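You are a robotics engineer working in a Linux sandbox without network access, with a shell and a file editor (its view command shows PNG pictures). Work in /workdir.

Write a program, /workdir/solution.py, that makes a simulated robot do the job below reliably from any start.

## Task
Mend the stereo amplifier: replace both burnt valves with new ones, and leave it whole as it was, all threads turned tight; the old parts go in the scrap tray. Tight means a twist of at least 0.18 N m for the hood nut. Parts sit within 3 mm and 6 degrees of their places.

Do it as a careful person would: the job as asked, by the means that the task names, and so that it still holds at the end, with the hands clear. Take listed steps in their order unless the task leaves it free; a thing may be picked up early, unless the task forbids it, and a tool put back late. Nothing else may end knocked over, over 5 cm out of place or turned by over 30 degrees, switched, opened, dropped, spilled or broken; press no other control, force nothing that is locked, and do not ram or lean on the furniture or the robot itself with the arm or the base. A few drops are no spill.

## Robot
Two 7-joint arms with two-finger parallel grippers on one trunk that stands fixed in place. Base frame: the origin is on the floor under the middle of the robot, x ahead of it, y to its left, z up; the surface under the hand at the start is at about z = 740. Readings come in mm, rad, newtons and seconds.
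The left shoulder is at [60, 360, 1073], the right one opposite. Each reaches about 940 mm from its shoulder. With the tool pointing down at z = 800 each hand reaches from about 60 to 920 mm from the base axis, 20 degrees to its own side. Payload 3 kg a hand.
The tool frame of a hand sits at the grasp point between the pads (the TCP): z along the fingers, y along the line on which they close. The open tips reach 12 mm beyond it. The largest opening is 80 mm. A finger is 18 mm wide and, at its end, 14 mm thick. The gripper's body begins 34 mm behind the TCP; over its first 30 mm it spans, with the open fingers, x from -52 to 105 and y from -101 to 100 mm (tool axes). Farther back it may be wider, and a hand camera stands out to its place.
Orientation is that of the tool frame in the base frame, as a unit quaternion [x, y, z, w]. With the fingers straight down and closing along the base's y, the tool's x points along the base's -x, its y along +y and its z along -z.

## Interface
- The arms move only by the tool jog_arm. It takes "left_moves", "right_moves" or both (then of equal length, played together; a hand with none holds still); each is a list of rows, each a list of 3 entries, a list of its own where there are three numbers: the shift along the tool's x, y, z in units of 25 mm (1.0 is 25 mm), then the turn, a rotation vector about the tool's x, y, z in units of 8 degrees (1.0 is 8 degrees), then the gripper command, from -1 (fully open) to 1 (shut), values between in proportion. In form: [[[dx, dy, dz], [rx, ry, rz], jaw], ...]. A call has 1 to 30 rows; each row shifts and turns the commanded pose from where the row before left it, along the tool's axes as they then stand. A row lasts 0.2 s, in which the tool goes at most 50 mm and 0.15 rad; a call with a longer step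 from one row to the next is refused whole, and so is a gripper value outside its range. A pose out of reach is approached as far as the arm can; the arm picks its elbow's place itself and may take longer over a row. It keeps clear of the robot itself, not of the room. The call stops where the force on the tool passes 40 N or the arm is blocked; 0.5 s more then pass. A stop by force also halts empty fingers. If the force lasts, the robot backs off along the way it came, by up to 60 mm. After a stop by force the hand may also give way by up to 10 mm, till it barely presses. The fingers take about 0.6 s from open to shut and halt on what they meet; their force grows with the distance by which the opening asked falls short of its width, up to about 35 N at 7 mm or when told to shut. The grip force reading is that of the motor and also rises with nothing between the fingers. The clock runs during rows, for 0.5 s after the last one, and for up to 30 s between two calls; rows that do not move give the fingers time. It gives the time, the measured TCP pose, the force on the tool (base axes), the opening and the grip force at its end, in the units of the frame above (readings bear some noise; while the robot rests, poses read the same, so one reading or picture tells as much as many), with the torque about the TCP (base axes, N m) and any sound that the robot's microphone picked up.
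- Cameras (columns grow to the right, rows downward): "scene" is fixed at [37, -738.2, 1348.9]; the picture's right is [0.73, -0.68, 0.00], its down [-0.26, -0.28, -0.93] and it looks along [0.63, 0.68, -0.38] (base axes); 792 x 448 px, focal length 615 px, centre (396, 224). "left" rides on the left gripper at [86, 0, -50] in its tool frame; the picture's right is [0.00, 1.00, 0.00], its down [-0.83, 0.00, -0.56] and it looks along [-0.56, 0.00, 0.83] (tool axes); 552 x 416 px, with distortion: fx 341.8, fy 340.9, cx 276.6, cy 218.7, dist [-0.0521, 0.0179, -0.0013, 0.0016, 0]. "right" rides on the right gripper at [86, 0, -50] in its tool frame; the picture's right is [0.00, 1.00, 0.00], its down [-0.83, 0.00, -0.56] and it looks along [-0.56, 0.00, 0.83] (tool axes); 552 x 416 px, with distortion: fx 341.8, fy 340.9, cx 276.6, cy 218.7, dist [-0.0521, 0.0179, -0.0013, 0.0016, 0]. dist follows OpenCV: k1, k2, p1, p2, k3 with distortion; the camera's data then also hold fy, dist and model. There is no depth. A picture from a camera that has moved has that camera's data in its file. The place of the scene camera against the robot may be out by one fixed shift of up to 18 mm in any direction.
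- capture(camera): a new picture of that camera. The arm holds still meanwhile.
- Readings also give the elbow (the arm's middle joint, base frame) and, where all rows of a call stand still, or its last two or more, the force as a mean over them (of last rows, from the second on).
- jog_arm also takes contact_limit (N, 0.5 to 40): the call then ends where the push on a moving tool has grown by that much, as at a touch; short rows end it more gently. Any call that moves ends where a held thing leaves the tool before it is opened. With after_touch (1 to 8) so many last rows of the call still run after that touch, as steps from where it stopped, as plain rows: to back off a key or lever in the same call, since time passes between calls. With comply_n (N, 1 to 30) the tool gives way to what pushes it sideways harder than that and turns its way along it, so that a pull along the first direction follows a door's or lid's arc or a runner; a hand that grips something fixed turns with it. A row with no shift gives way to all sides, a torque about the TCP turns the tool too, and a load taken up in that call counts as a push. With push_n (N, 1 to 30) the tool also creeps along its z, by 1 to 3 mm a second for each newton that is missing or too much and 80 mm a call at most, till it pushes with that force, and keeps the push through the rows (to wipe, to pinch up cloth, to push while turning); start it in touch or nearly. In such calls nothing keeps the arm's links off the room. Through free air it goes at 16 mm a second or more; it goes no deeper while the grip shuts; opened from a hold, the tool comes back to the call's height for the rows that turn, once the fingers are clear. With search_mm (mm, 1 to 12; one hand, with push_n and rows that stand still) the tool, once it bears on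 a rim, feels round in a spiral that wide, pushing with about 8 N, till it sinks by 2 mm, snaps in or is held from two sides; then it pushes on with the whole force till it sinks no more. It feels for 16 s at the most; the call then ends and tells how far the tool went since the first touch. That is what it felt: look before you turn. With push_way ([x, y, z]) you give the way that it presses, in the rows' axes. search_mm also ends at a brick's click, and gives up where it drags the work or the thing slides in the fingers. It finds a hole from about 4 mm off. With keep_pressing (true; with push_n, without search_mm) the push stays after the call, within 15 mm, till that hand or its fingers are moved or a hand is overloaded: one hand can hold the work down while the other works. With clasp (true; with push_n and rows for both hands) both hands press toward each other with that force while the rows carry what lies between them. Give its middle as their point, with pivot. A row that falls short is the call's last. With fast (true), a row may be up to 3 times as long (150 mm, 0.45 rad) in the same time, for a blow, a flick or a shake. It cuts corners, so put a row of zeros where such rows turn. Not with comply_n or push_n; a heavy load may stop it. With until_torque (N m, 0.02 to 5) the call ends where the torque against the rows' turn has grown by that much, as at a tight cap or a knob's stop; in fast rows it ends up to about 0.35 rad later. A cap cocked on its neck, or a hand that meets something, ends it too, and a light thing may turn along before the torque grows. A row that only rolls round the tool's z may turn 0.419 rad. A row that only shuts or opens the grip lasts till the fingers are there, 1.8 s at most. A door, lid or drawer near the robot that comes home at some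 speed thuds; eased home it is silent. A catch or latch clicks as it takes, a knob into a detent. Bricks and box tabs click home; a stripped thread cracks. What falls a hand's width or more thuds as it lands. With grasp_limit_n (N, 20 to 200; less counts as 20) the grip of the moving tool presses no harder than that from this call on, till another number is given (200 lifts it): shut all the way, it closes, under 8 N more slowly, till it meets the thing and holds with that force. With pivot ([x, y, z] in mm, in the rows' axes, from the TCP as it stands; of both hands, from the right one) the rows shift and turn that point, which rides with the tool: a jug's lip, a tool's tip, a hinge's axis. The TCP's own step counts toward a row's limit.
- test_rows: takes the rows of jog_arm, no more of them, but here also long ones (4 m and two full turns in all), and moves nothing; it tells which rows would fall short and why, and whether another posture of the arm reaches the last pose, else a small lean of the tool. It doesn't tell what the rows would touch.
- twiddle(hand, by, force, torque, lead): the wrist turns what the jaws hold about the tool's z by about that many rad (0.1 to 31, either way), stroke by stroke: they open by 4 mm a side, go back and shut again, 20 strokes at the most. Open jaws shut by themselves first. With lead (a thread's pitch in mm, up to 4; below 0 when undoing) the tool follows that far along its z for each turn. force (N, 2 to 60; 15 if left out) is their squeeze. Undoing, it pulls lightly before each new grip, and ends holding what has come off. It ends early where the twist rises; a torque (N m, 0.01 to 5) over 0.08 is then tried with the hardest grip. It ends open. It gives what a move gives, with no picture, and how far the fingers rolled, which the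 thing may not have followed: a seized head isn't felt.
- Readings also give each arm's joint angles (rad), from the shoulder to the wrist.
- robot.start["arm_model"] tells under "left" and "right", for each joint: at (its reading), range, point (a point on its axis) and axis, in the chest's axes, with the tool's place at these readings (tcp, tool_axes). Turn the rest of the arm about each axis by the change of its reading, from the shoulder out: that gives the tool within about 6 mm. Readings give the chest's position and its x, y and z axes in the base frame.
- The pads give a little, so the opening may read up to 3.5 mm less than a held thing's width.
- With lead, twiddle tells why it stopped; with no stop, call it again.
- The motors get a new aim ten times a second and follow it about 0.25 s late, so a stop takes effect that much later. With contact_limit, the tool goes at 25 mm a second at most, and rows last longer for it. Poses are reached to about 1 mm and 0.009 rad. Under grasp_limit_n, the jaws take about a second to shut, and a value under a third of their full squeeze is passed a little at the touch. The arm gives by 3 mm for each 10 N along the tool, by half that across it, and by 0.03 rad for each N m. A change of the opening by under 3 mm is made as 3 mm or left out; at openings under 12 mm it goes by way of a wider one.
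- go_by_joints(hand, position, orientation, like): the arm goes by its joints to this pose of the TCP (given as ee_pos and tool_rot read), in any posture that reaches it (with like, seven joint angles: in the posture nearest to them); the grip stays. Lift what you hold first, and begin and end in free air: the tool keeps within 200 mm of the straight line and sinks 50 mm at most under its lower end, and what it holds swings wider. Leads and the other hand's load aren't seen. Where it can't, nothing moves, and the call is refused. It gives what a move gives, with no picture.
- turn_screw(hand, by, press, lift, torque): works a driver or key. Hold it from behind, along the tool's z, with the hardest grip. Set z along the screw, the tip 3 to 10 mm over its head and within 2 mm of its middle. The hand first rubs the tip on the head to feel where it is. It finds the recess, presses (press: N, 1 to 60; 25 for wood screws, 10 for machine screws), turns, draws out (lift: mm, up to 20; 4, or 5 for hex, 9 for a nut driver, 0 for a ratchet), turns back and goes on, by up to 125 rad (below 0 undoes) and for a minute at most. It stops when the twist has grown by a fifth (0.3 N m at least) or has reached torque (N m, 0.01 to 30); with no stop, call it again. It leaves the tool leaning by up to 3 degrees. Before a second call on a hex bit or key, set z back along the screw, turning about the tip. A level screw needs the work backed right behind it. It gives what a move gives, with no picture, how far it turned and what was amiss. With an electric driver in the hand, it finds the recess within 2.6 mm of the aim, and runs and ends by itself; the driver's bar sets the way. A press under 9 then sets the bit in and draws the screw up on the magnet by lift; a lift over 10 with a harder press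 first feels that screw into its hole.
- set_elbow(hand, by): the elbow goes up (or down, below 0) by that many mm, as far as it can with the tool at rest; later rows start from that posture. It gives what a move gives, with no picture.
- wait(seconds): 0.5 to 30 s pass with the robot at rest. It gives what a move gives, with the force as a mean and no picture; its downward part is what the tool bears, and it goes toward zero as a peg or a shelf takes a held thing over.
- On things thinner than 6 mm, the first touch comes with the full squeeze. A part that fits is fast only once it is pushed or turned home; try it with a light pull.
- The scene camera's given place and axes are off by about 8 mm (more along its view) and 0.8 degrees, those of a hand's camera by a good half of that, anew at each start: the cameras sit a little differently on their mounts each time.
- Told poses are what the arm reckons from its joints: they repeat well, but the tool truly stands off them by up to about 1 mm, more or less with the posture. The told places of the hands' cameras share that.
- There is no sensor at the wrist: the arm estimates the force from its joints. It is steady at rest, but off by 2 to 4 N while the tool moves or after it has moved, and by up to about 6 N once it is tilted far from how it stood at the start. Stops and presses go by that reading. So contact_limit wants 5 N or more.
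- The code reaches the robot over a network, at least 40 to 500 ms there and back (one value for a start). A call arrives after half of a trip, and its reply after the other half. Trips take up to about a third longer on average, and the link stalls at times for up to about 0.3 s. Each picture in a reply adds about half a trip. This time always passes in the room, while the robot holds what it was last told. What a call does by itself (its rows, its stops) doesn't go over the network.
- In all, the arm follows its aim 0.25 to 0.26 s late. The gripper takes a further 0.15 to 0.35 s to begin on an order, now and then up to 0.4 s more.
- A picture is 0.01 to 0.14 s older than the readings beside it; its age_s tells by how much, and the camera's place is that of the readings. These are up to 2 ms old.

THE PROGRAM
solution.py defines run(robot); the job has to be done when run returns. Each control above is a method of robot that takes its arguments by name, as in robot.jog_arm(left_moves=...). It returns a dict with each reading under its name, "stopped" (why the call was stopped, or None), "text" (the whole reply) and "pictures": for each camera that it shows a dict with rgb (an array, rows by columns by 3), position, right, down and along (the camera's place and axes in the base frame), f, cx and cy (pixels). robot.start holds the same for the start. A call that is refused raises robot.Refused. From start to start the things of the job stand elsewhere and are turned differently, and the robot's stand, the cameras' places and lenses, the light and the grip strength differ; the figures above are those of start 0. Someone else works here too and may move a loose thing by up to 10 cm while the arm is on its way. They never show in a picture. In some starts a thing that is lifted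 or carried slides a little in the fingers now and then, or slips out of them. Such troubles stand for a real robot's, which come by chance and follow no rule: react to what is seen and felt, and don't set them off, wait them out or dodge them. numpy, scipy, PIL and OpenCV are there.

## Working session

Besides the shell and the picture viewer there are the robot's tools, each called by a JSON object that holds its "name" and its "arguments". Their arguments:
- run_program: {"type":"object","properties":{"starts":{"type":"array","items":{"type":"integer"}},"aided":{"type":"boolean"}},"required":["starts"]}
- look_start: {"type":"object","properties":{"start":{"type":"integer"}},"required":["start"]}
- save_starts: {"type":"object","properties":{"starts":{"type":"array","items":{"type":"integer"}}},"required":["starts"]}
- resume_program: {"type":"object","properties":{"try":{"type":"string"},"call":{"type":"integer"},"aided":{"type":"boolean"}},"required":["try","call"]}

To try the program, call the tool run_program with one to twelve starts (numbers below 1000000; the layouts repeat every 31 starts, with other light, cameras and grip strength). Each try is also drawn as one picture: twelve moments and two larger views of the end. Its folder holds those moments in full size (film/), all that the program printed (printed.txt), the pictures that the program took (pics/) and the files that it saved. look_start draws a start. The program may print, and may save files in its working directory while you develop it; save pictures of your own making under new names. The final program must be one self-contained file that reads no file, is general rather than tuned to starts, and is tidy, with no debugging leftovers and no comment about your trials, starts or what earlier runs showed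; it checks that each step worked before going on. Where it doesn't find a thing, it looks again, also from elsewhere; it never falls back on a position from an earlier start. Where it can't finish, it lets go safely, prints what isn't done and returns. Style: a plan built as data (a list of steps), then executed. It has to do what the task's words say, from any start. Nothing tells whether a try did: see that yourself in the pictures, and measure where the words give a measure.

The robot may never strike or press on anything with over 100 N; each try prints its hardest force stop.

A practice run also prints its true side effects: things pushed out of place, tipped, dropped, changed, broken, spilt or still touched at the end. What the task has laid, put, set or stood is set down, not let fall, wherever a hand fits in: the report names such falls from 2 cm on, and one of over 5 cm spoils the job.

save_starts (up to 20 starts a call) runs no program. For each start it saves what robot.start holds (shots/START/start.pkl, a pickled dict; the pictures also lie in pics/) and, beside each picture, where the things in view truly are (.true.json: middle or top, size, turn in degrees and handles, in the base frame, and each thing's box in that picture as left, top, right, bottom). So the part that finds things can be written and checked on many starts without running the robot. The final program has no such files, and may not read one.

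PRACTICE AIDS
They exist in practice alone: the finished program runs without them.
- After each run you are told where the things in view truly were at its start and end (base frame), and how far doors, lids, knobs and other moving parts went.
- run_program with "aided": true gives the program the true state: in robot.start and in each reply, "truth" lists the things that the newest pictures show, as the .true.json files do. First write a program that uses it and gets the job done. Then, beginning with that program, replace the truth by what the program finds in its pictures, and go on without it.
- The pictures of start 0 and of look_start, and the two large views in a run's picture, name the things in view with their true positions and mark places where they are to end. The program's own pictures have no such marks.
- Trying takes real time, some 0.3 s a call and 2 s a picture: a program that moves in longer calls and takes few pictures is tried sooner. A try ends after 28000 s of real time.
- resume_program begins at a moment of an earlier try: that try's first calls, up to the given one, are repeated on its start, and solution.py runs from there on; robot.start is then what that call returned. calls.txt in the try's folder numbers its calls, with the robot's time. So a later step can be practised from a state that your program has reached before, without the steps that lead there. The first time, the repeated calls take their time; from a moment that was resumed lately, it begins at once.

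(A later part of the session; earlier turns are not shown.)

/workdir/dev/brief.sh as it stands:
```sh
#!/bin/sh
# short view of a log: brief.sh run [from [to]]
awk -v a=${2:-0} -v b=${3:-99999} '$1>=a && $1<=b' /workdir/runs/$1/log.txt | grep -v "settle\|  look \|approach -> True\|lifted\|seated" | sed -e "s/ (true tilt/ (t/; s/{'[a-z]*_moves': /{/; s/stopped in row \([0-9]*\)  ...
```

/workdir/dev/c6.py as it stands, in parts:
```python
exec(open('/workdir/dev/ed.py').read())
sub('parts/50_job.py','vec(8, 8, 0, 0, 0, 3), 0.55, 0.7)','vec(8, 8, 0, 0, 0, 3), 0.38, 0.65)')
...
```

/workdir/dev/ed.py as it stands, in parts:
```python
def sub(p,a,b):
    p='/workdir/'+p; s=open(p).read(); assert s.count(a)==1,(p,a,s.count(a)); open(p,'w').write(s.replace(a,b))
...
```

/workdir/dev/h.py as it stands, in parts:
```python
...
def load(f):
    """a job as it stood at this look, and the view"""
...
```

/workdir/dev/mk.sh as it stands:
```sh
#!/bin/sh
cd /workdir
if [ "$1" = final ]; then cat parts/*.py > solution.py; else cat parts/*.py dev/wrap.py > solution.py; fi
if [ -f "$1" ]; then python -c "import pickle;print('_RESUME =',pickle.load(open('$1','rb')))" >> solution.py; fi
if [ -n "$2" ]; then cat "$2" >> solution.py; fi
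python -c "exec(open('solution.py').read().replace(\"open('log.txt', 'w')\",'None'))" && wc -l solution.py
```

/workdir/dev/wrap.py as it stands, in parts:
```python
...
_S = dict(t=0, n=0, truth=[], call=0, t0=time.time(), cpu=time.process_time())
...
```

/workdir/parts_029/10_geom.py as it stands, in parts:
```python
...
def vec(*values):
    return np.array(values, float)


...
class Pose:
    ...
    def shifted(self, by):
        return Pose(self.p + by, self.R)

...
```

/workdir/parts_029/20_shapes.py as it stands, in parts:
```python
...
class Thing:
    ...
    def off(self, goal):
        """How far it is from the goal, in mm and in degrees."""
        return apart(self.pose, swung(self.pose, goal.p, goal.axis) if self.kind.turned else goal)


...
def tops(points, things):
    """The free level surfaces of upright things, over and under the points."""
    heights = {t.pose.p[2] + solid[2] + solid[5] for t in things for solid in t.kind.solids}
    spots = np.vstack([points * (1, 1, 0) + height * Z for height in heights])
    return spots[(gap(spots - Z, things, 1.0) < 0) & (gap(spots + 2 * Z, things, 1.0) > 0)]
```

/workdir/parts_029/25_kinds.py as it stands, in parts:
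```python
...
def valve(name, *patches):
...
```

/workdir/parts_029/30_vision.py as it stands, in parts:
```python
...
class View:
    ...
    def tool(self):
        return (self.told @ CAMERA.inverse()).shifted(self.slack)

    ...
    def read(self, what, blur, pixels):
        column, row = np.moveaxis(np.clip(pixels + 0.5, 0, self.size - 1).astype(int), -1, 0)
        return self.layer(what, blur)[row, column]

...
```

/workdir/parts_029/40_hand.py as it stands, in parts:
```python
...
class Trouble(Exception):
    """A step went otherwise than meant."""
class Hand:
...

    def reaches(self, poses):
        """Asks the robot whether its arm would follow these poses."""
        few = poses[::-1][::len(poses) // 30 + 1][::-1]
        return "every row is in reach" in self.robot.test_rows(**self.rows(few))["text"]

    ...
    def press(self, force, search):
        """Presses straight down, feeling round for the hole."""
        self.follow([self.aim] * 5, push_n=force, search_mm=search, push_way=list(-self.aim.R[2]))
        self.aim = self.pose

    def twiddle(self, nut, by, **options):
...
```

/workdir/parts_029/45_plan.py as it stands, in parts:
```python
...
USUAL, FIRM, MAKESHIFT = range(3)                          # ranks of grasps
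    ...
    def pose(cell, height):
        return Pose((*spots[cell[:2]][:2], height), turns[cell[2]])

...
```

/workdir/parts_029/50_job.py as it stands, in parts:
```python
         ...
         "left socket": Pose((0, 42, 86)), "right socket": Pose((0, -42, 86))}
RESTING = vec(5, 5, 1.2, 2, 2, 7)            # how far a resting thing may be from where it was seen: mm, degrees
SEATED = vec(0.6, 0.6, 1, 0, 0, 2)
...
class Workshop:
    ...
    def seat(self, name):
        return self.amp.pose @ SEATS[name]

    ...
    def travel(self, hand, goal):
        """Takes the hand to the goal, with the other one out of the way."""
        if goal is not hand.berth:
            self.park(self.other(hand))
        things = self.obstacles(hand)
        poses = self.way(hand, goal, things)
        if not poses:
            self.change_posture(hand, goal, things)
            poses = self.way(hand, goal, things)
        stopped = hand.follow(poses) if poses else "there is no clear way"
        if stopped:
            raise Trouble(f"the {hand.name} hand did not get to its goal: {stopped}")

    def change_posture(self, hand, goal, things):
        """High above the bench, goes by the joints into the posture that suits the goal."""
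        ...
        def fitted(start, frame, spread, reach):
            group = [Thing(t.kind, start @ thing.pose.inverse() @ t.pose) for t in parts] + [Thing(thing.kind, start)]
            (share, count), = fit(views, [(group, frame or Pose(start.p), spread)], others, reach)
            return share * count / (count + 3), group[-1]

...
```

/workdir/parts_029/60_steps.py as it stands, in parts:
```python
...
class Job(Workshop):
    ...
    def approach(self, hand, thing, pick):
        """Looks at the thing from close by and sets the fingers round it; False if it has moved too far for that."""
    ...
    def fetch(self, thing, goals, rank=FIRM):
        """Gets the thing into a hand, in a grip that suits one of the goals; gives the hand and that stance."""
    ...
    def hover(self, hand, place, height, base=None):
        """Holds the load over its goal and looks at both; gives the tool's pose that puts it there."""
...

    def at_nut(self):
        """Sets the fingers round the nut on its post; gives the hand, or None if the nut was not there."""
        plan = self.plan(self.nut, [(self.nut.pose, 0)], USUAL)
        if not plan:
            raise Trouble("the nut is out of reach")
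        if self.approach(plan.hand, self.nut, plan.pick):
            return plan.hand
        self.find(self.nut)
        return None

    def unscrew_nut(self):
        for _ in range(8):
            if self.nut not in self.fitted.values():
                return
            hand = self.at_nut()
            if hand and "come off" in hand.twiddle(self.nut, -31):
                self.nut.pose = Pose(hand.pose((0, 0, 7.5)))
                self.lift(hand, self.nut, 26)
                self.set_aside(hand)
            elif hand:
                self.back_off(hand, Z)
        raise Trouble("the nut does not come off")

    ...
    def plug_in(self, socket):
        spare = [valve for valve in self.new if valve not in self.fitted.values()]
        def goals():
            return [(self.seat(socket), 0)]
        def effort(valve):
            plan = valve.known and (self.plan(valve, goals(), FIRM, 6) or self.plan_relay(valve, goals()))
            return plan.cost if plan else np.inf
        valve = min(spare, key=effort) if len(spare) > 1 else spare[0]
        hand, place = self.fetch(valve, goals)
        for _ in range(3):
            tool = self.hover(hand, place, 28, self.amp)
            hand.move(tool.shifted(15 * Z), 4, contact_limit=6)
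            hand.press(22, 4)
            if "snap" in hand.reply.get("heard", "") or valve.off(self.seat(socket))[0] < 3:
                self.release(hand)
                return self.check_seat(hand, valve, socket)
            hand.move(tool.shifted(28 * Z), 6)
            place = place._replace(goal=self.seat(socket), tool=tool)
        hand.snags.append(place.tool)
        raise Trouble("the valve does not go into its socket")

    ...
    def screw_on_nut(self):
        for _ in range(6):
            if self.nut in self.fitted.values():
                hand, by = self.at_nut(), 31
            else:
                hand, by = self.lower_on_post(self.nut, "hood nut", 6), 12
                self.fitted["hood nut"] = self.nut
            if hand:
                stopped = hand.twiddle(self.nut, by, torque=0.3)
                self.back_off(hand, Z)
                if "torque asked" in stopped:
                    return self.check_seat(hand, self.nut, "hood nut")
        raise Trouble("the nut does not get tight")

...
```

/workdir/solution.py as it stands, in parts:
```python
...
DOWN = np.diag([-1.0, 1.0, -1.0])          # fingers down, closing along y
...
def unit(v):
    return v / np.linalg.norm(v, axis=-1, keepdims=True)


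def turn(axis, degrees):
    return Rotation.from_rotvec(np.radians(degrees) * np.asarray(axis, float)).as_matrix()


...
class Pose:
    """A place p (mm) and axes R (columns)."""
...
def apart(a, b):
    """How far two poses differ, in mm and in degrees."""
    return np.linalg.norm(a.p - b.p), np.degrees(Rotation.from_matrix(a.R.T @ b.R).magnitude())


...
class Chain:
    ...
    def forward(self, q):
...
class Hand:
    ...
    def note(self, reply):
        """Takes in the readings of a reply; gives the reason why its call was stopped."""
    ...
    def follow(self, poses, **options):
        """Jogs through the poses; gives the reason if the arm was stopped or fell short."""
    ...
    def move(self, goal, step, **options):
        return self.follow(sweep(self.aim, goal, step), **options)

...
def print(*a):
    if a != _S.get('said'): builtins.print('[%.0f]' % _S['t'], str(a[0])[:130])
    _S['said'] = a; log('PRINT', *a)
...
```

View /workdir/runs/029_start140/film.png

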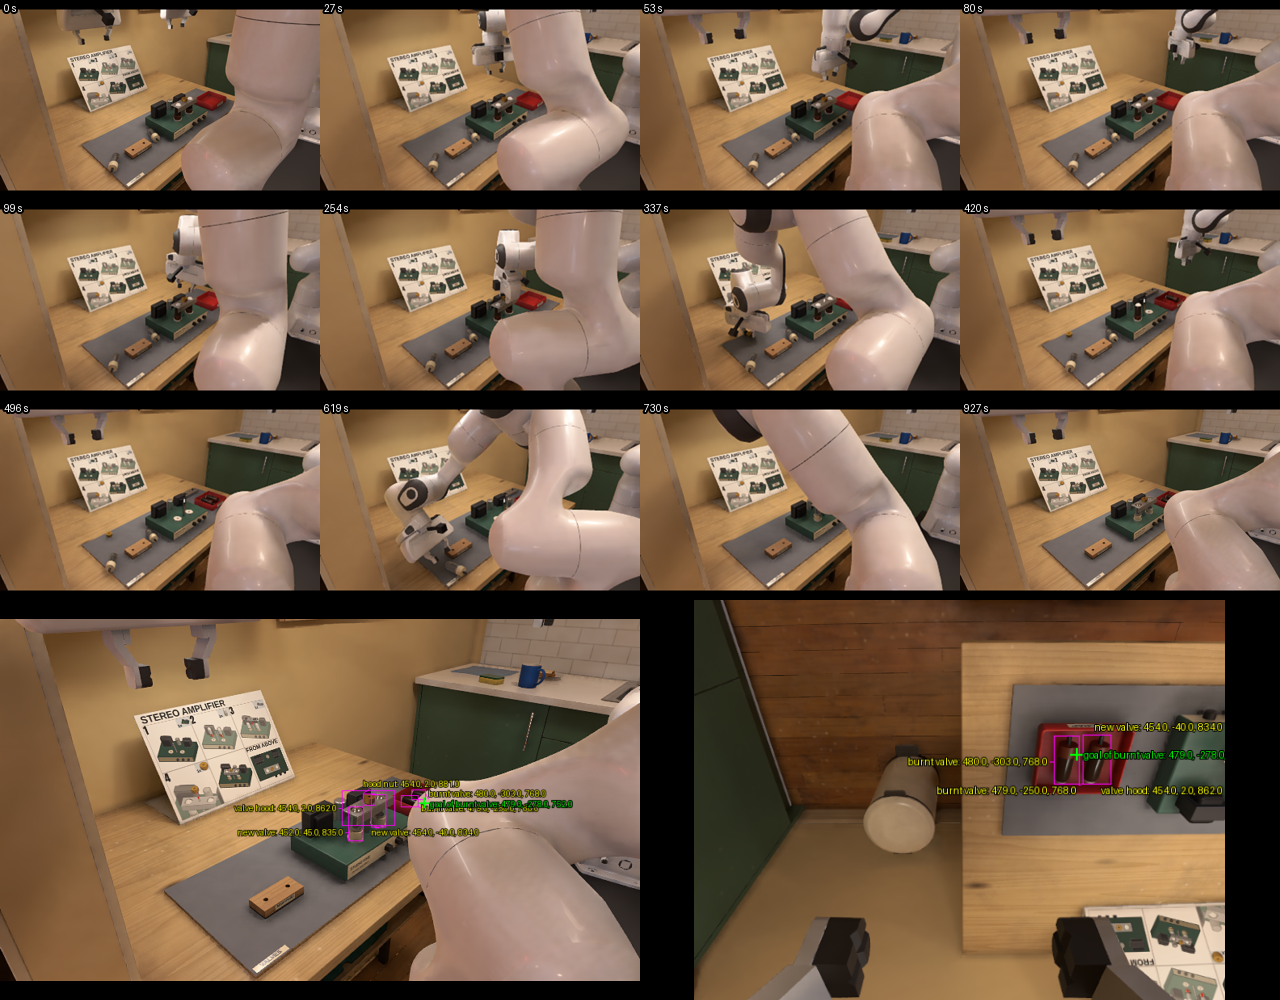

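```bash
cd /workdir && cat parts/*.py > solution.py && cat >> solution.py <<'EOF'

def run(robot):
    np.set_printoptions(precision=2, suppress=True, linewidth=200)
    h = Hand(robot, "right"); l = Hand(robot, "left")
    def show(tag, t0=[0]):
        pts = h.chain.forward(h.joints[None])[2][0]
        aside = (pts[3] - pts[0]) @ unit(np.cross(pts[5] - pts[0], Z))
        print(tag, 'dt %.1f' % (h.reply['time_s'] - t0[0]), 'q', h.joints, 'aside %.0f' % aside, h.reply['right_elbow'], 'off %.1f %.1f' % apart(h.pose, h.aim), h.reply.get('stopped'))
        t0[0] = h.reply['time_s']
    def elbow(by):
        try:
            h.note(robot.set_elbow(hand='right', by=by)); show('elbow %d' % by)
        except robot.Refused as e:
            print('refused', e)
    h.move(Pose((600, -300, 1000), DOWN), 30); show('at')
    elbow(-60); print(h.reply['text'][:300]); elbow(20); elbow(150); elbow(150); elbow(-100); elbow(300)
    h.follow([h.aim] * 2); show('still')
    h.move(h.berth, 30); show('berth')
    elbow(-40); elbow(100)
    h.move(Pose((600, -300, 1000), DOWN), 30); show('at')
    tilted = Pose((560, -250, 1020), turn(X, 45) @ turn(Z, 70) @ DOWN)
    h.move(tilted, 30); show('tilted'); elbow(150)
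    h.move(Pose((600, -300, 1050), DOWN), 30); show('at')
    h.note(robot.go_by_joints(hand='right', position=[600, -300, 1050], orientation=[0, 1, 0, 0], like=[2.1, -0.5, -2.1, 1.9, 0, 1.1, 0])); h.aim = h.pose; show('flipped')
    elbow(150)
    h.move(Pose((750, -200, 1000), DOWN), 30); show('far'); elbow(150)
    h.move(h.berth, 30); show('berth'); elbow(150)
    h.move(Pose((700, -200, 1000), DOWN), 30); show('far'); elbow(150)
EOF
```

```text
(no output)
```

{"name": "run_program", "arguments": {"starts": [140], "aided": true}}

```text
start 140: the program ran to its end; ended at 49 s after 23 calls; force stops 0; side effects: none; picture: runs/030_start140/film.png
truly, at the start (base frame, mm): valve hood middle [454.0, 2.0, 862.0], turned -90.0 degrees; new valve middle [469.0, 375.0, 764.0], turned -46.0 degrees; new valve middle [484.0, 167.0, 764.0], turned -18.0 degrees; hood nut middle [454.0, 2.0, 881.0], turned -90.0 degrees; burnt valve middle [454.0, 44.0, 834.0], turned -90.0 degrees; burnt valve middle [454.0, -40.0, 834.0], turned -90.0 degrees; scrap top [479.0, -278.0, 752.0], turned -90.0 degrees; valve holder middle [469.0, 262.0, 758.0], turned -90.0 degrees; stereo amplifier middle [482.0, 2.0, 817.0], turned -90.0 degrees
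truly, at the end (base frame, mm): valve hood middle [454.0, 2.0, 862.0], turned -90.0 degrees; new valve middle [469.0, 375.0, 764.0], turned -46.0 degrees; new valve middle [484.0, 167.0, 764.0], turned -18.0 degrees; hood nut middle [454.0, 2.0, 881.0], turned -90.0 degrees; burnt valve middle [454.0, 44.0, 834.0], turned -90.0 degrees; burnt valve middle [454.0, -40.0, 834.0], turned -90.0 degrees; scrap top [479.0, -278.0, 752.0], turned -90.0 degrees; scrap tray middle [479.0, -278.0, 765.0], turned -90.0 degrees; stereo amplifier middle [482.0, 2.0, 817.0], turned -90.0 degrees; kit board middle [509.0, 2.0, 744.0], turned -90.0 degrees; valve leaflet middle [981.0, 35.0, 873.0], turned -89.0 degrees; valve holder middle [469.0, 262.0, 758.0], turned -90.0 degrees
, 0.09]
left_width: 80.0
left_gripper_force: 0.1
left_joint angles: [0.098, -0.038, -0.003, 1.874, 0.0, 1.306, 0.096]
left_elbow: [130.0, 353.0, 1391.9]

elbow 20 dt 1.0 q [ 1.5   0.53 -1.49  2.14  0.62  1.05 -0.33] aside -139 [154.1, -201.0, 1342.2] off 0.8 0.1 None
elbow 150 dt 1.3 q [ 1.31  0.19 -1.23  2.17  0.23  0.92 -0.05] aside -51 [158.0, -295.0, 1377.9] off 0.6 0.1 None
elbow 150 dt 0.8 q [ 1.31  0.19 -1.23  2.17  0.23  0.92 -0.05] aside -51 [158.0, -295.0, 1377.9] off 0.8 0.1 None
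elbow -100 dt 1.7 q [ 1.5   0.85 -1.6   2.11  0.92  1.24 -0.51] aside -203 [158.9, -131.0, 1284.0] off 0.8 0.1 None
elbow 300 dt 1.7 q [ 1.3   0.19 -1.22  2.17  0.23  0.92 -0.05] aside -50 [157.9, -294.8, 1378.0] off 0.5 0.2 None
still dt 1.0 q [ 1.31  0.19 -1.22  2.17  0.23  0.92 -0.05] aside -50 [157.9, -294.8, 1378.0] off 0.7 0.2 None
berth dt 3.4 q [ 0.67 -1.11 -0.57  2.33 -0.52  1.81  0.25] aside 256 [-112.0, -551.1, 1275.0] off 1.2 0.2 None
elbow -40 dt 1.1 q [ 0.9  -1.25 -0.62  2.31 -0.63  1.94  0.42] aside 278 [-75.9, -608.0, 1237.0] off 1.2 0.0 None
elbow 100 dt 1.7 q [ 0.13 -0.89 -0.33  2.37 -0.26  1.64 -0.1 ] aside 145 [-132.1, -412.0, 1331.8] off 0.9 0.1 None
at dt 3.4 q [ 0.34  0.07 -0.23  2.17  0.02  0.9   0.1 ] aside -5 [163.1, -342.9, 1383.0] off 1.5 0.1 None
tilted dt 2.8 q [ 0.25 -0.01 -0.25  2.29  0.92  1.09 -1.77] aside 0 [141.0, -360.9, 1389.0] off 0.8 0.2 None
elbow 150 dt 0.9 q [ 0.25 -0.01 -0.25  2.29  0.92  1.09 -1.77] aside 0 [141.0, -360.9, 1389.0] off 0.8 0.2 None
at dt 2.8 q [ 0.27  0.01 -0.16  2.11  0.    1.02  0.11] aside -0 [145.1, -350.0, 1387.9] off 0.5 0.3 None
flipped dt 3.4 q [ 1.9  -0.04 -1.78  2.12 -0.05  1.02  0.15] aside 10 [146.1, -361.0, 1387.9] off 0.0 0.0 None
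elbow 150 dt 0.9 q [ 1.9  -0.04 -1.77  2.12 -0.04  1.02  0.15] aside 10 [146.1, -361.0, 1387.9] off 0.2 0.0 None
far dt 2.8 q [ 2.7  -0.79 -2.19  1.42 -0.65  1.26  0.56] aside 97 [321.9, -411.0, 1260.9] off 1.0 0.3 None
elbow 150 dt 1.2 q [ 2.83 -0.69 -2.4   1.44 -0.47  1.2   0.48] aside 72 [313.2, -384.0, 1278.0] off 1.2 0.3 None
berth dt 5.1 q [ 1.97  0.94 -2.7   2.35  0.35  1.68 -0.86] aside -190 [9.0, -150.9, 1319.1] off 0.0 0.0 None
elbow 150 dt 1.2 q [ 2.21  0.87 -2.83  2.36  0.24  1.63 -0.71] aside -133 [-35.1, -192.0, 1335.9] off 0.2 0.0 None
far dt 4.1 q [ 1.09  0.68 -1.06  1.67  0.64  1.19 -0.13] aside -114 [230.0, -188.1, 1293.0] off 1.4 0.3 None
elbow 150 dt 1.6 q [ 0.7   0.45 -0.53  1.7   0.26  1.06  0.09] aside -47 [240.9, -261.0, 1326.2] off 1.1 0.0 None
```

```bash
cd /workdir && cat dev/ed.py && cat > /tmp/e1.py <<'EOF'
exec(open('/workdir/dev/ed.py').read())
H,J,S='/workdir/parts/40_hand.py','/workdir/parts/50_job.py','/workdir/parts/60_steps.py'
sub(H,'''        """Presses straight down, feeling round for the hole."""
        self.follow([self.aim] * 5, push_n=force, search_mm=search, push_way=list(-self.aim.R[2]))
        self.aim = self.pose
''','''        """Presses straight down, feeling round for the hole; tells whether a snap was heard."""
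        self.follow([self.aim] * 5, push_n=force, search_mm=search, push_way=list(-self.aim.R[2]))
        self.aim = self.pose
        return "snap" in self.reply.get("heard", "")
''')
sub(H,'''    def reaches(self, poses):''','''    def lift_elbow(self):
        """Brings the elbow back up, where the planning takes it to be, if it has drifted to one side."""
        shoulder, elbow, wrist = self.chain.forward(self.joints[None])[2][0, [0, 3, 5]]
        if abs((elbow - shoulder) @ unit(np.cross(wrist - shoulder, Z))) > 80:
            self.note(self.robot.set_elbow(hand=self.name, by=200))

    def reaches(self, poses):''')
sub(J,'''        stopped = hand.follow(poses) if poses else "there is no clear way"
        if stopped:
            raise Trouble(f"the {hand.name} hand did not get to its goal: {stopped}")
''','''        if not poses:
            raise Trouble(f"there is no clear way for the {hand.name} hand")
        for n in range(0, len(poses), LEG):
            stopped = hand.follow(poses[n:n + LEG])
            if stopped:
                raise Trouble(f"the {hand.name} hand did not get to its goal: {stopped}")
            hand.lift_elbow()
''')
sub(J,'''RESTING = vec(''','''LEG = 9                                      # rows of a journey after which the elbow is checked
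RESTING = vec(''')
sub(S,'''            hand.press(22, 4)
            if "snap" in hand.reply.get("heard", "") or valve.off(self.seat(socket))[0] < 3:
''','''            if hand.press(22, 4) or valve.off(self.seat(socket))[0] < 7 and hand.press(30, 2):
''')
sub(S,'''    def at_nut(self):
        """Sets the fingers round the nut on its post; gives the hand, or None if the nut was not there."""
        plan = self.plan(self.nut, [(self.nut.pose, 0)], USUAL)
        if not plan:
            raise Trouble("the nut is out of reach")
        if self.approach(plan.hand, self.nut, plan.pick):
''','''    def at_nut(self, low):
        """Sets the fingers round the nut on its post; gives the hand, or None if the nut was not there.

        While the nut is low, they hold it higher up, so as to pass over the valves' tops."""
        plan = self.plan(self.nut, [(self.nut.pose, 0)], USUAL)
        if not plan:
            raise Trouble("the nut is out of reach")
        if self.approach(plan.hand, self.nut, plan.pick._replace(tool=plan.pick.tool.shifted(2.5 * low * Z))):
''')
sub(S,'''            hand = self.at_nut()
            if hand and "come off"''','''            hand = self.at_nut(low=self.nut.off(self.seat("hood nut"))[0] < 2)
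            if hand and "come off"''')
sub(S,"self.at_nut(), 31","self.at_nut(low=True), 31")
EOF
python /tmp/e1.py && cat > /tmp/x1.py <<'EOF'
LEG = 30
Hand.lift_elbow = lambda self: None
EOF
sh dev/mk.sh runs/029_start142/state194.pkl /tmp/x1.py
```

```text
def sub(p,a,b):
    p='/workdir/'+p; s=open(p).read(); assert s.count(a)==1,(p,a,s.count(a)); open(p,'w').write(s.replace(a,b))
def between(p,a,b,new):
    p='/workdir/'+p; s=open(p).read(); assert s.count(a)==1,(p,a,s.count(a)); i=s.index(a); j=s.index(b,i+1) if b else len(s); open(p,'w').write(s[:i]+new+s[j:])
1793 solution.py
Traceback (most recent call last):
  File "/tmp/e1.py", line 3, in <module>
    sub(H,'''        """Presses straight down, feeling round for the hole."""
    ~~~^^^^^^^^^^^^^^^^^^^^^^^^^^^^^^^^^^^^^^^^^^^^^^^^^^^^^^^^^^^^^^^^^^^^^^
            self.follow([self.aim] * 5, push_n=force, search_mm=search, push_way=list(-self.aim.R[2]))
            ^^^^^^^^^^^^^^^^^^^^^^^^^^^^^^^^^^^^^^^^^^^^^^^^^^^^^^^^^^^^^^^^^^^^^^^^^^^^^^^^^^^^^^^^^^
    ...<4 lines>...
            return "snap" in self.reply.get("heard", "")
            ^^^^^^^^^^^^^^^^^^^^^^^^^^^^^^^^^^^^^^^^^^^^
    ''')
    ^^^^
  File "<string>", line 2, in sub
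FileNotFoundError: [Errno 2] No such file or directory: '/workdir//workdir/parts/40_hand.py'
cat: /tmp/x1.py: No such file or directory
```

{"name": "resume_program", "arguments": {"try": "029_start142", "call": 194, "aided": true}}

```text
start 142: the program ran to its end; ended at 849 s after 117 calls; force stops 0; side effects: none; picture: runs/031_start142/film.png
truly, at the start (base frame, mm): valve hood middle [499.0, -426.0, 862.0], turned -135.0 degrees; new valve middle [698.0, -148.0, 763.0], turned 112.0 degrees; new valve middle [639.0, -310.0, 763.0], turned -140.0 degrees; hood nut middle [499.0, -426.0, 881.0], turned -135.0 degrees; burnt valve middle [529.0, -396.0, 834.0], turned -135.0 degrees; burnt valve middle [470.0, -455.0, 834.0], turned -135.0 degrees; scrap top [319.0, -641.0, 752.0], turned -135.0 degrees; stereo amplifier middle [519.0, -446.0, 817.0], turned -135.0 degrees; kit board middle [538.0, -465.0, 744.0], turned -135.0 degrees; scrap tray middle [319.0, -641.0, 765.0], turned -135.0 degrees
truly, at the end (base frame, mm): valve hood middle [499.0, -426.0, 862.0], turned -135.0 degrees; new valve middle [469.0, -455.0, 834.0], turned 109.0 degrees; new valve middle [529.0, -396.0, 834.0], turned 101.0 degrees; hood nut middle [499.0, -425.0, 881.0], turned 67.0 degrees; burnt valve middle [339.0, -622.0, 768.0], turned 43.0 degrees; burnt valve middle [299.0, -664.0, 768.0], turned -72.0 degrees; scrap top [319.0, -641.0, 752.0], turned -135.0 degrees
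truly, parts that move: teal mailer right front ear turns from 90 (shut) to 0 (open) degrees: -0 at the start, -0 to -0 on the way, -0 at the end; teal mailer front wall turns from 90 (shut) to 0 (open) degrees: 0 at the start, 0 to 0 on the way, 0 at the end; teal mailer left front ear turns from 90 (shut) to 0 (open) degrees: -0 at the start, -0 to -0 on the way, -0 at the end
[849] The amplifier is mended.
robot 849 s, real 1439 s, cpu 23 s, 311 calls, 45 looks
```

```bash
cd /workdir && sed -i "s#'/workdir/parts/#'parts/#g" /tmp/e1.py && python /tmp/e1.py && cat > /tmp/x1.py <<'EOF'
_press = Hand.press
def press(self, force, search):
    if force < 20: return _press(self, force, search)
    for f in (9, 12, 15, 18, 21, 24, 27, 30):
        r = _press(self, f, search if f == 9 else 2)
        builtins.print('press', f, r, self.pose.p, self.load.off(_S['job'].seat('left socket'))[0], self.reply['stopped'][:70], [l for l in self.reply['text'].split('\n') if 'touch' in l][:1])
        if r: break
    return r
Hand.press = press
PLAN = PLAN[:10]
EOF
sh dev/mk.sh runs/029_start142/state194.pkl /tmp/x1.py
```

```text
1816 solution.py
```

{"name": "resume_program", "arguments": {"try": "029_start142", "call": 194, "aided": true}}

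```text
start 142: the program ran to its end; ended at 698 s after 100 calls; force stops 0; side effects: va valve1 is still touched; picture: runs/032_start142/film.png
truly, at the start (base frame, mm): valve hood middle [499.0, -426.0, 862.0], turned -135.0 degrees; new valve middle [698.0, -148.0, 763.0], turned 112.0 degrees; new valve middle [639.0, -310.0, 763.0], turned -140.0 degrees; hood nut middle [499.0, -426.0, 881.0], turned -135.0 degrees; burnt valve middle [529.0, -396.0, 834.0], turned -135.0 degrees; burnt valve middle [470.0, -455.0, 834.0], turned -135.0 degrees; scrap top [319.0, -641.0, 752.0], turned -135.0 degrees; stereo amplifier middle [519.0, -446.0, 817.0], turned -135.0 degrees; kit board middle [538.0, -465.0, 744.0], turned -135.0 degrees; scrap tray middle [319.0, -641.0, 765.0], turned -135.0 degrees
truly, at the end (base frame, mm): valve hood middle [397.0, -777.0, 758.0], turned -135.0 degrees; new valve middle [470.0, -456.0, 834.0], turned 109.0 degrees; new valve middle [526.0, -396.0, 838.0], turned -114.0 degrees; hood nut middle [499.0, -674.0, 756.0], turned 87.0 degrees; burnt valve middle [339.0, -623.0, 768.0], turned 43.0 degrees; burnt valve middle [299.0, -664.0, 768.0], turned -72.0 degrees; scrap top [319.0, -641.0, 752.0], turned -135.0 degrees; stereo amplifier middle [519.0, -446.0, 817.0], turned -135.0 degrees; kit board middle [538.0, -465.0, 744.0], turned -135.0 degrees; valve holder middle [694.0, -252.0, 758.0], turned -135.0 degrees; teal mailer right front ear middle [480.0, -336.0, 601.0], turned to -0.0 degrees (shut 90.0, open 0.0); teal mailer front wall middle [575.0, -240.0, 601.0], turned to 0.0 degrees (shut 90.0, open 0.0); cassette single middle [305.0, -535.0, 642.0], turned -137.0 degrees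; scrap tray middle [319.0, -641.0, 765.0], turned -135.0 degrees; kit board middle [393.0, -624.0, 604.0], turned -135.0 degrees; teal mailer left front ear middle [671.0, -145.0, 601.0], turned to -0.0 degrees (shut 90.0, open 0.0)
truly, parts that move: teal mailer right front ear turns from 90 (shut) to 0 (open) degrees: -0 at the start, -0 to -0 on the way, -0 at the end; teal mailer front wall turns from 90 (shut) to 0 (open) degrees: 0 at the start, 0 to 0 on the way, 0 at the end; teal mailer left outer wall turns from 90 (shut) to 0 (open) degrees: 0 at the start, 0 to 0 on the way, 0 at the end; teal mailer left front ear turns from 90 (shut) to 0 (open) degrees: -0 at the start, -0 to -0 on the way, -0 at the end; teal mailer left inner wall turns from 90 (shut) to 0 (open) degrees: 0 at the start, 0 to 0 on the way, 0 at the end
press 9 False [ 527.7 -390.5  849.5] 4.594533681612344 stopped in row 5 (left hand): it sank and bears again, or is held from ['the left tool went since the first touch: [-1.7, 0.9, -4.9]']
press 12 False [ 527.  -388.9  849. ] 4.615544143008012 stopped in row 5 (left hand): it sank and bears again, or is held from ['the left tool went since the first touch: [-0.8, 1.5, -0.3]']
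press 15 False [ 526.3 -387.8  848.9] 5.206929751497751 stopped in row 5 (left hand): it sank and bears again, or is held from ['the left tool went since the first touch: [-0.6, 1.2, -0.1]']
press 18 False [ 526.3 -391.5  848.2] 4.234348472118412 stopped in row 5 (left hand): it sank and bears again, or is held from ['the left tool went since the first touch: [0.0, -3.7, -0.7]']
tion(job, *args)
    ~~~~~~^^^^^^^^^^^^
  File "solution.py", line 1561, in plug_in
    if hand.press(22, 4) or valve.off(self.seat(socket))[0] < 7 and hand.press(30, 2):
       ~~~~~~~~~~^^^^^^^
  File "solution.py", line 1812, in press
    builtins.print('press', f, r, self.pose.p, self.load.off(_S['job'].seat('left socket'))[0], self.reply['stopped'][:70], [l for l in self.reply['text'].split('\n') if 'touch' in l][:1])
                                                                                                ~~~~~~~~~~~~~~~~~~~~~^^^^^
TypeError: 'NoneType' object is not subscriptable

robot 698 s, real 327 s, cpu 18 s, 294 calls, 39 looks
```

```bash
cd /workdir && tail -32 runs/032_start142/log.txt | grep -v settle | cut -c1-330; cat runs/032_start142/printed.txt | head -5 | cut -c1-200; W=220 sh dev/brief.sh 025_start17 620 700 | grep -v "approach\|hover"
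```

```text
 650.2    seen new valve [ 528.7 -395.6  862.4] tilt 0.6 dir -52 ERR [0.7 0.4 1.4] (true tilt 0 yaw -113.0) moved 1.0 mm 0.6 deg
 650.2    seen amplifier [ 519.4 -443.6  818.6] tilt 0.0 yaw -45.0 ERR [0.4 2.4 1.6] (true tilt 0 yaw -135.0) moved 1.4 mm 0.0 deg
 651.6   hover -> [0.3 1.7 1.5] 0.8 deg
 653.0    #289 jog_arm {'left_moves': 4, 'contact_limit': 6} [ 528.5 -391.3  859.6] F [ 1.   0.8 -0.7] w 27.7 q [ 0.5  1.5  1.   0.9 -0.6  0.5 -0.6] | None |  
 662.5    #290 jog_arm {'left_moves': 5, 'push_n': 9, 'search_mm': 4} [ 527.1 -390.9  848.6] F [ 1.8  0.6 -0.3] w 27.7 q [ 0.5  1.5  1.   0.9 -0.6  0.4 -0.6] | stopped in row 5 (left hand): it sank and bears again, or is held from two sides; the commanded pose is now the measured one |  
 668.4    #291 jog_arm {'left_moves': 5, 'push_n': 12, 'search_mm': 2} [ 526.4 -389.3  848.1] F [2.4 0.7 0.7] w 27.7 q [ 0.5  1.5  1.   0.9 -0.6  0.4 -0.6] | stopped in row 5 (left hand): it sank and bears again, or is held from two sides; the commanded pose is now the measured one |  
 674.3    #292 jog_arm {'left_moves': 5, 'push_n': 15, 'search_mm': 2} [ 525.7 -388.2  848. ] F [1.4 1.6 1.2] w 27.7 q [ 0.5  1.5  0.9  1.  -0.6  0.3 -0.6] | stopped in row 5 (left hand): it sank and bears again, or is held from two sides; the commanded pose is now the measured one |  
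 680.9    #293 jog_arm {'left_moves': 5, 'push_n': 18, 'search_mm': 2} [ 525.7 -391.9  847.3] F [1.1 0.8 1.9] w 27.6 q [ 0.5  1.5  0.9  0.9 -0.6  0.3 -0.6] | stopped in row 5 (left hand): it sank and bears again, or is held from two sides; the commanded pose is now the measured one |  
 698.1    #294 jog_arm {'left_moves': 5, 'push_n': 21, 'search_mm': 2} [ 525.5 -391.9  847.6] F [4.  1.2 6. ] w 27.6 q [ 0.5  1.5  0.9  0.9 -0.6  0.3 -0.7] | None |  
 698.1 Traceback (most recent call last):
  File "solution.py", line 1798, in run
    try: _run(px)
         ~~~~^^^^
  File "solution.py", line 1638, in run
    if not attempt(job, what, [Job.tidy_up], action):
           ~~~~~~~^^^^^^^^^^^^^^^^^^^^^^^^^^^^^^^^^^
  File "solution.py", line 1779, in attempt
    _S['step'] = what; log('STEP', what, '#%d' % _S['call']); return _attempt(job, what, *a)
                                                                     ~~~~~~~~^^^^^^^^^^^^^^^
  File "solution.py", line 1628, in attempt
    action(job, *args)
    ~~~~~~^^^^^^^^^^^^
  File "solution.py", line 1561, in plug_in
    if hand.press(22, 4) or valve.off(self.seat(socket))[0] < 7 and hand.press(30, 2):
       ~~~~~~~~~~^^^^^^^
  File "solution.py", line 1812, in press
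    builtins.print('press', f, r, self.pose.p, self.load.off(_S['job'].seat('left socket'))[0], self.reply['stopped'][:70], [l for l in self.reply['text'].split('\n') if 'touch' in l][:1])
                                                                                                ~~~~~~~~~~~~~~~~~~~~~^^^^^
TypeError: 'NoneType' object is not subscriptable

 698.1 maxrss 178
press 9 False [ 527.7 -390.5  849.5] 4.594533681612344 stopped in row 5 (left hand): it sank and bears again, or is held from ['the left tool went since the first touch: [-1.7, 0.9, -4.9]']
press 12 False [ 527.  -388.9  849. ] 4.615544143008012 stopped in row 5 (left hand): it sank and bears again, or is held from ['the left tool went since the first touch: [-0.8, 1.5, -0.3]']
press 15 False [ 526.3 -387.8  848.9] 5.206929751497751 stopped in row 5 (left hand): it sank and bears again, or is held from ['the left tool went since the first touch: [-0.6, 1.2, -0.1]']
press 18 False [ 526.3 -391.5  848.2] 4.234348472118412 stopped in row 5 (left hand): it sank and bears again, or is held from ['the left tool went since the first touch: [0.0, -3.7, -0.7]']
tion(job, *args)
 629.9 seen new valve [702.9 8.3 863.4] tilt 0.9 dir -129 ERR [-0.1 -0.7 1.4] (t 1 yaw 72.0) moved 1.1 mm 0.8 deg
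 629.9 seen amplifier [732.2 51. 817.8] tilt 0.0 yaw -0.3 ERR [ 0.2 -1. 0.8] (t 0 yaw -90.0) moved 1.8 mm 0.2 deg
 632.5 #203 jog_arm {4, 'contact_limit': 6} [704.9 14.2 883.3] F [ 0.3 -2.7 -0.6] w 27.5 | None | 
 637.2 #204 jog_arm {5, 'push_n': 22, 'search_mm': 4} [705.5 15. 873. ] F [ 1.7 -2.9 2.5] w 27.4 | @5 it sank and bears again, or is held from two sides | 
 640.9 seen new valve [704.5 9.3 861.9] tilt 0.2 dir -57 ERR [ 0.5 -0.7 0.9] (t 0 yaw 72.0) moved 0.3 mm 0.5 deg
 640.9 seen amplifier [732.2 50.8 817.7] tilt 0.0 yaw -0.3 ERR [ 0.2 -1.2 0.7] (t 0 yaw -90.0) moved 0.3 mm 0.0 deg
 643.6 #212 jog_arm {4, 'contact_limit': 6} [705.2 15. 882. ] F [ 1.3 -2.9 2.2] w 27.4 | None | 
 648.6 #213 jog_arm {5, 'push_n': 22, 'search_mm': 4} [706.3 14.9 872.8] F [ 1. -1.5 3.7] w 27.4 | @5 it sank and bears again, or is held from two sides | 
 652.3 seen new valve [704.2 9.2 862.2] tilt 0.3 dir -22 ERR [ 0.2 -0.8 1.2] (t 1 yaw 72.0) moved 0.2 mm 0.1 deg
 652.3 seen amplifier [732. 50.9 817.7] tilt 0.0 yaw -0.2 ERR [-0. -1.1 0.7] (t 0 yaw -90.0) moved 0.2 mm 0.1 deg
 655.0 #221 jog_arm {4, 'contact_limit': 6} [705.4 14.9 882.1] F [ 2.9 -2.5 1. ] w 27.4 | None | 
 672.4 #222 jog_arm {5, 'push_n': 22, 'search_mm': 4} [705.9 21.5 872. ] F [ 6.2 -1.5 8.5] w 27.4 | None | 
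 674.0 PRINT While trying to plug a new valve into the right socket: the valve does not go into its socket.
 682.1 seen new valve [639.4 371.6 805.3] tilt 90.3 dir -91 ERR [-0.6 -1.4 0.3] (t 89 yaw 154.0) moved 2.0 mm 2.2 deg
 687.2 #232 jog_arm {12, 'contact_limit': 5} [637.9 339.9 768.3] F [ 1.1 -0.6 -2.5] w 27.4 | @11 TOUCH
 688.0 release new valve [638.3 372.1 765.1] tilt 92.1 dir -90 ERR [ 0.3 -0.9 0.1] (t 91 yaw -152.0) w 27.4
 692.1 seen new valve [635.4 371.5 764.3] tilt 92.0 dir -90 ERR [-0.6 -1.5 1.3] (t 92 yaw -170.0) moved 3.1 mm 0.2 deg
```

```bash
cd /workdir && cat > /tmp/x1.py <<'EOF'
def plug_in(self, socket):
    valve = [v for v in self.new if v not in self.fitted.values()][0]
    hand, place = self.fetch(valve, lambda: [(self.seat(socket), 0)])
    def say(*a):
        tr = [t for t in _S['truth'] if t['name'] == 'new valve' and t['centre'][1] > -420]
        builtins.print(*a, 'snap' if 'snap' in hand.reply.get('heard', '') else '-', (valve.pose.p - self.seat(socket).p).round(1), np.round(hand.reply['left_ft_force'], 0), (hand.reply['stopped'] or '')[29:45])
    def plain(f):
        hand.follow([hand.aim] * 8, push_n=f, push_way=list(-hand.aim.R[2])); hand.aim = hand.pose
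        return 'snap' in hand.reply.get('heard', '')
    for kind, off in (('a', (0, 0)), ('a', (1.5, 0)), ('a', (0, -1.5)), ('b', (0, 0)), ('b', (2, 0)), ('b', (-2, 0)), ('b', (0, 2)), ('b', (0, -2)), ('c', (0, 2)), ('c', (-2, 0))):
        tool = self.hover(hand, place, 28, self.amp)
        hand.move(tool.shifted(15 * Z + (*off, 0)), 4, contact_limit=6)
        r = hand.press({'a': 9, 'b': 28, 'c': 22}[kind], 4)
        out = []
        if not r:
            for f in (12, 15, 18, 21, 24, 27, 30) if kind == 'a' else (30,):
                out.append(f)
                if plain(f): break
        say(kind, off, out)
        hand.move(hand.aim.shifted(12 * Z), 3)
        hand.move(tool.shifted(28 * Z), 6)
        place = place._replace(goal=self.seat(socket), tool=tool)
PLAN = PLAN[:9] + [(PLAN[9][0], plug_in, 'left socket')]
EOF
sh dev/mk.sh runs/029_start142/state194.pkl /tmp/x1.py
```

```text
1829 solution.py
```

{"name": "resume_program", "arguments": {"try": "029_start142", "call": 194, "aided": true}}

```text
start 142: the program ran to its end; ended at 757 s after 161 calls; force stops 0; side effects: va valve1 is still touched; picture: runs/033_start142/film.png
truly, at the start (base frame, mm): valve hood middle [499.0, -426.0, 862.0], turned -135.0 degrees; new valve middle [698.0, -148.0, 763.0], turned 112.0 degrees; new valve middle [639.0, -310.0, 763.0], turned -140.0 degrees; hood nut middle [499.0, -426.0, 881.0], turned -135.0 degrees; burnt valve middle [529.0, -396.0, 834.0], turned -135.0 degrees; burnt valve middle [470.0, -455.0, 834.0], turned -135.0 degrees; scrap top [319.0, -641.0, 752.0], turned -135.0 degrees; stereo amplifier middle [519.0, -446.0, 817.0], turned -135.0 degrees; kit board middle [538.0, -465.0, 744.0], turned -135.0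 degrees; scrap tray middle [319.0, -641.0, 765.0], turned -135.0 degrees
truly, at the end (base frame, mm): valve hood middle [397.0, -776.0, 758.0], turned -135.0 degrees; new valve middle [470.0, -456.0, 834.0], turned 109.0 degrees; new valve middle [530.0, -393.0, 861.0], turned 83.0 degrees; hood nut middle [499.0, -674.0, 756.0], turned 87.0 degrees; burnt valve middle [339.0, -623.0, 768.0], turned 43.0 degrees; burnt valve middle [299.0, -664.0, 768.0], turned -72.0 degrees; scrap top [319.0, -642.0, 752.0], turned -135.0 degrees; stereo amplifier middle [520.0, -446.0, 817.0], turned -135.0 degrees; kit board middle [539.0, -465.0, 744.0], turned -135.0 degrees; valve holder middle [694.0, -253.0, 758.0], turned -135.0 degrees; teal mailer right front ear middle [480.0, -336.0, 601.0], turned to -0.0 degrees (shut 90.0, open 0.0); teal mailer front wall middle [575.0, -240.0, 601.0], turned to 0.0 degrees (shut 90.0, open 0.0); scrap tray middle [319.0, -642.0, 765.0], turned -135.0 degrees; cassette single middle [305.0, -535.0, 642.0], turned -137.0 degrees; kit board middle [393.0, -624.0, 604.0], turned -135.0 degrees; teal mailer left front ear middle [671.0, -145.0, 601.0], turned to -0.0 degrees (shut 90.0, open 0.0)
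truly, parts that move: teal mailer right front ear turns from 90 (shut) to 0 (open) degrees: -0 at the start, -0 to -0 on the way, -0 at the end; teal mailer front wall turns from 90 (shut) to 0 (open) degrees: 0 at the start, 0 to 0 on the way, 0 at the end; teal mailer left outer wall turns from 90 (shut) to 0 (open) degrees: 0 at the start, 0 to 0 on the way, 0 at the end; teal mailer left front ear turns from 90 (shut) to 0 (open) degrees: -0 at the start, -0 to -0 on the way, -0 at the end; teal mailer left inner wall turns from 90 (shut) to 0 (open) degrees: 0 at the start, 0 to 0 on the way, 0 at the end
a (0, 0) [12, 15, 18, 21, 24] snap [ 1.9 -4.6  0.1] [-9. 10. 23.] 
a (1.5, 0) [12, 15, 18, 21] snap [ 0.2 -2.  -1. ] [-6.  5. 22.] 
a (0, -1.5) [12, 15, 18, 21] snap [-0.1 -1.6 -0.9] [-4.  5. 21.] 
b (0, 0) [] snap [ 0.2 -2.2 -0.8] [2. 0. 0.]  it sank and bea
b (2, 0) [] snap [ 0.5 -2.1 -0.6] [1. 0. 1.]  it sank and bea
b (-2, 0) [] snap [ 0.4 -1.9 -0.9] [1. 1. 2.]  it sank and bea
b (0, 2) [] snap [-0.  -1.8 -1. ] [2. 0. 1.]  it sank and bea
b (0, -2) [] snap [-0.1 -2.1 -0.7] [2. 0. 0.]  it sank and bea
c (0, 2) [] snap [ 0.5 -1.5 -0.3] [1. 1. 2.]  it sank and bea
c (-2, 0) [] snap [ 0.1 -1.8 -0.6] [ 2. -1.  0.]  it sank and bea
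[757] The amplifier is mended.
robot 757 s, real 522 s, cpu 21 s, 355 calls, 45 looks
```

```bash
cd /workdir && cat > /tmp/e1.py <<'EOF'
exec(open('/workdir/dev/ed.py').read())
S='parts/60_steps.py'
sub(S,'''            if hand.press(22, 4) or valve.off(self.seat(socket))[0] < 7 and hand.press(30, 2):
''','''            if hand.press(28, 4):              # the valve is fast only once it has snapped in
''')
EOF
python /tmp/e1.py; cat dev/mock.py | cut -c1-200 | head -80; cat dev/ms.sh; awk 'length>120 {print FILENAME": "FNR": "length}' parts/*.py | wc -l
```

```text
__name__='x'
exec(open('/workdir/dev/p3.py').read())
class Refused(Exception): pass
Fake.Refused=Refused
def follow(self,poses,**o):
    if 'contact_limit' in o and self.load and len(poses)>8: poses=poses[:-1]
    if self.load and len(poses)>3 and not o and abs(poses[-1].p[:2]-poses[0].p[:2]).max()>50: OUT.append('z[%d] max %d mean %d'%(len(poses),max(a.p[2] for a in poses)-748,np.mean([a.p[2] for a in pose
    self.parked=False; self.aim=self.pose=poses[-1]; self.joints=self.chain.solve(poses[-1:])[0][0]; STAT['rows']+=len(poses)
    if 'contact_limit' in o and self.load and poses[-1].p[2]<poses[0].p[2] and self.load.kind is not NEW: pass
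    self.width=self.opening if self.opening else {NUT:26,HOOD:44}.get(STAT['thing'].kind,28)
    if self.load: self.load.pose=self.pose@self.hold.tool.inverse()
    return ''
Hand.follow=follow; Hand.reaches=lambda s,p:True; Hand.look=lambda s:None
def tw(self,nut,by,**o):
    self.reply={'fingers rolled':0}; self.load=None
    return 'come off' if by<0 else 'torque asked'
Hand.twiddle=tw
def press(self,f,s): self.reply={'heard':'snap'}; self.follow([self.aim.shifted(-15*Z)])
Hand.press=press
def track(self,thing,views,spread,frame=None):
    if frame is None and thing.kind in(NEW,BURNT) and thing.pose.p[2]<790 and spread is RESTING and STAT.get('laid') is thing:
        thing.pose=swung(thing.pose,vec(*thing.pose.p[:2],768 if thing.kind is BURNT else 763.5),unit(thing.pose.axis*(1,1,0))); STAT['laid']=None
    elif frame is None and STAT.get('laid') is thing: thing.pose=thing.pose.shifted(1.5*Z); STAT['laid']=None
    return True
Job.track=track
def review(self,p):
    n=len(self.views_over(p))
    if n<2: OUT.append(f'review {n}')
    for t in self.burnt.values():
        if not t.known: t.known=track(self,t,None,RESTING)
Job.review=review
def cal(self,h):
    if not h.calibrated:
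        h.calibrated=True; n=len(self.views_of(h,self.amp.pose((0,0,90)),240,3))
        if n<3: OUT.append(f'cal {h.name} {n}')
Job.calibrate=cal
def cs(self,h,t,n): t.pose=self.seat(n); self.fitted[n]=t
Job.check_seat=cs
def cp(self,h,goal,things): OUT.append(f'POSTURE {h.name} {h.aim.p.round()} {goal.p.round()}'); h.aim=h.pose=Pose(vec(*goal.p[:2],1048),goal.R)
Job.change_posture=cp
_ap=Job.approach
def ap(self,h,t,pick):
    STAT['thing']=t; g=pick.grasp.tool; lean=np.degrees(np.arctan2(g.axis[0],-g.axis[2]))
    r=_ap(self,h,t,pick); OUT.append(f'{t.kind.name[:3]}:{h.name[0]}{lean:.0f}/{pick.cost:.1f}'+('' if r else '!')); return r
Job.approach=ap
_ld=Job.lay_down
def ld(self,h,place,base=None):
    STAT['laid']=h.load; OUT.append(f'>{self.amp.pose.inverse()(place.goal.p)[:2].round().astype(int).tolist()}{place.cost:.1f}'); _ld(self,h,place,base)
Job.lay_down=ld
PATHS=[]
_low=lowered
def lowered(hand,poses,points,things,b):
    t=time.time(); st=_low(hand,poses,points,things,b); t=time.time()-t
    r=hand.route(st,things); load=Thing(hand.load.kind,hand.hold.tool.inverse())
    if not r:
        q,room=hand.postures(st,things); OUT.append(f'NOROUTE room {room.min():.0f} at {room.argmin()}/{len(st)} dq {abs(np.diff(np.unwrap(q,axis=0),axis=0)).max(0)} wound {abs(q[:,6]-hand.chain.neutr
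    else:
        c=clearance(r,things,hand.width,load,20.)
        if c[1:-2].min()<7: OUT.append(f'CLEAR {c.round()}')
    OUT.append('t%.1f'%t); return st
cat /tmp/m1.txt /tmp/m2.txt | sed 's/ t[0-9.]* z\[[0-9]*\] max [0-9]* mean [0-9]*//g; s/ t[0-9][0-9.]*//g; s/bur:[^ ]* >[^]]*][0-9.]* //g; s/NOROUTE room[^]]*] wound [0-9.]*/NR/g' | cut -c1-300
9
```

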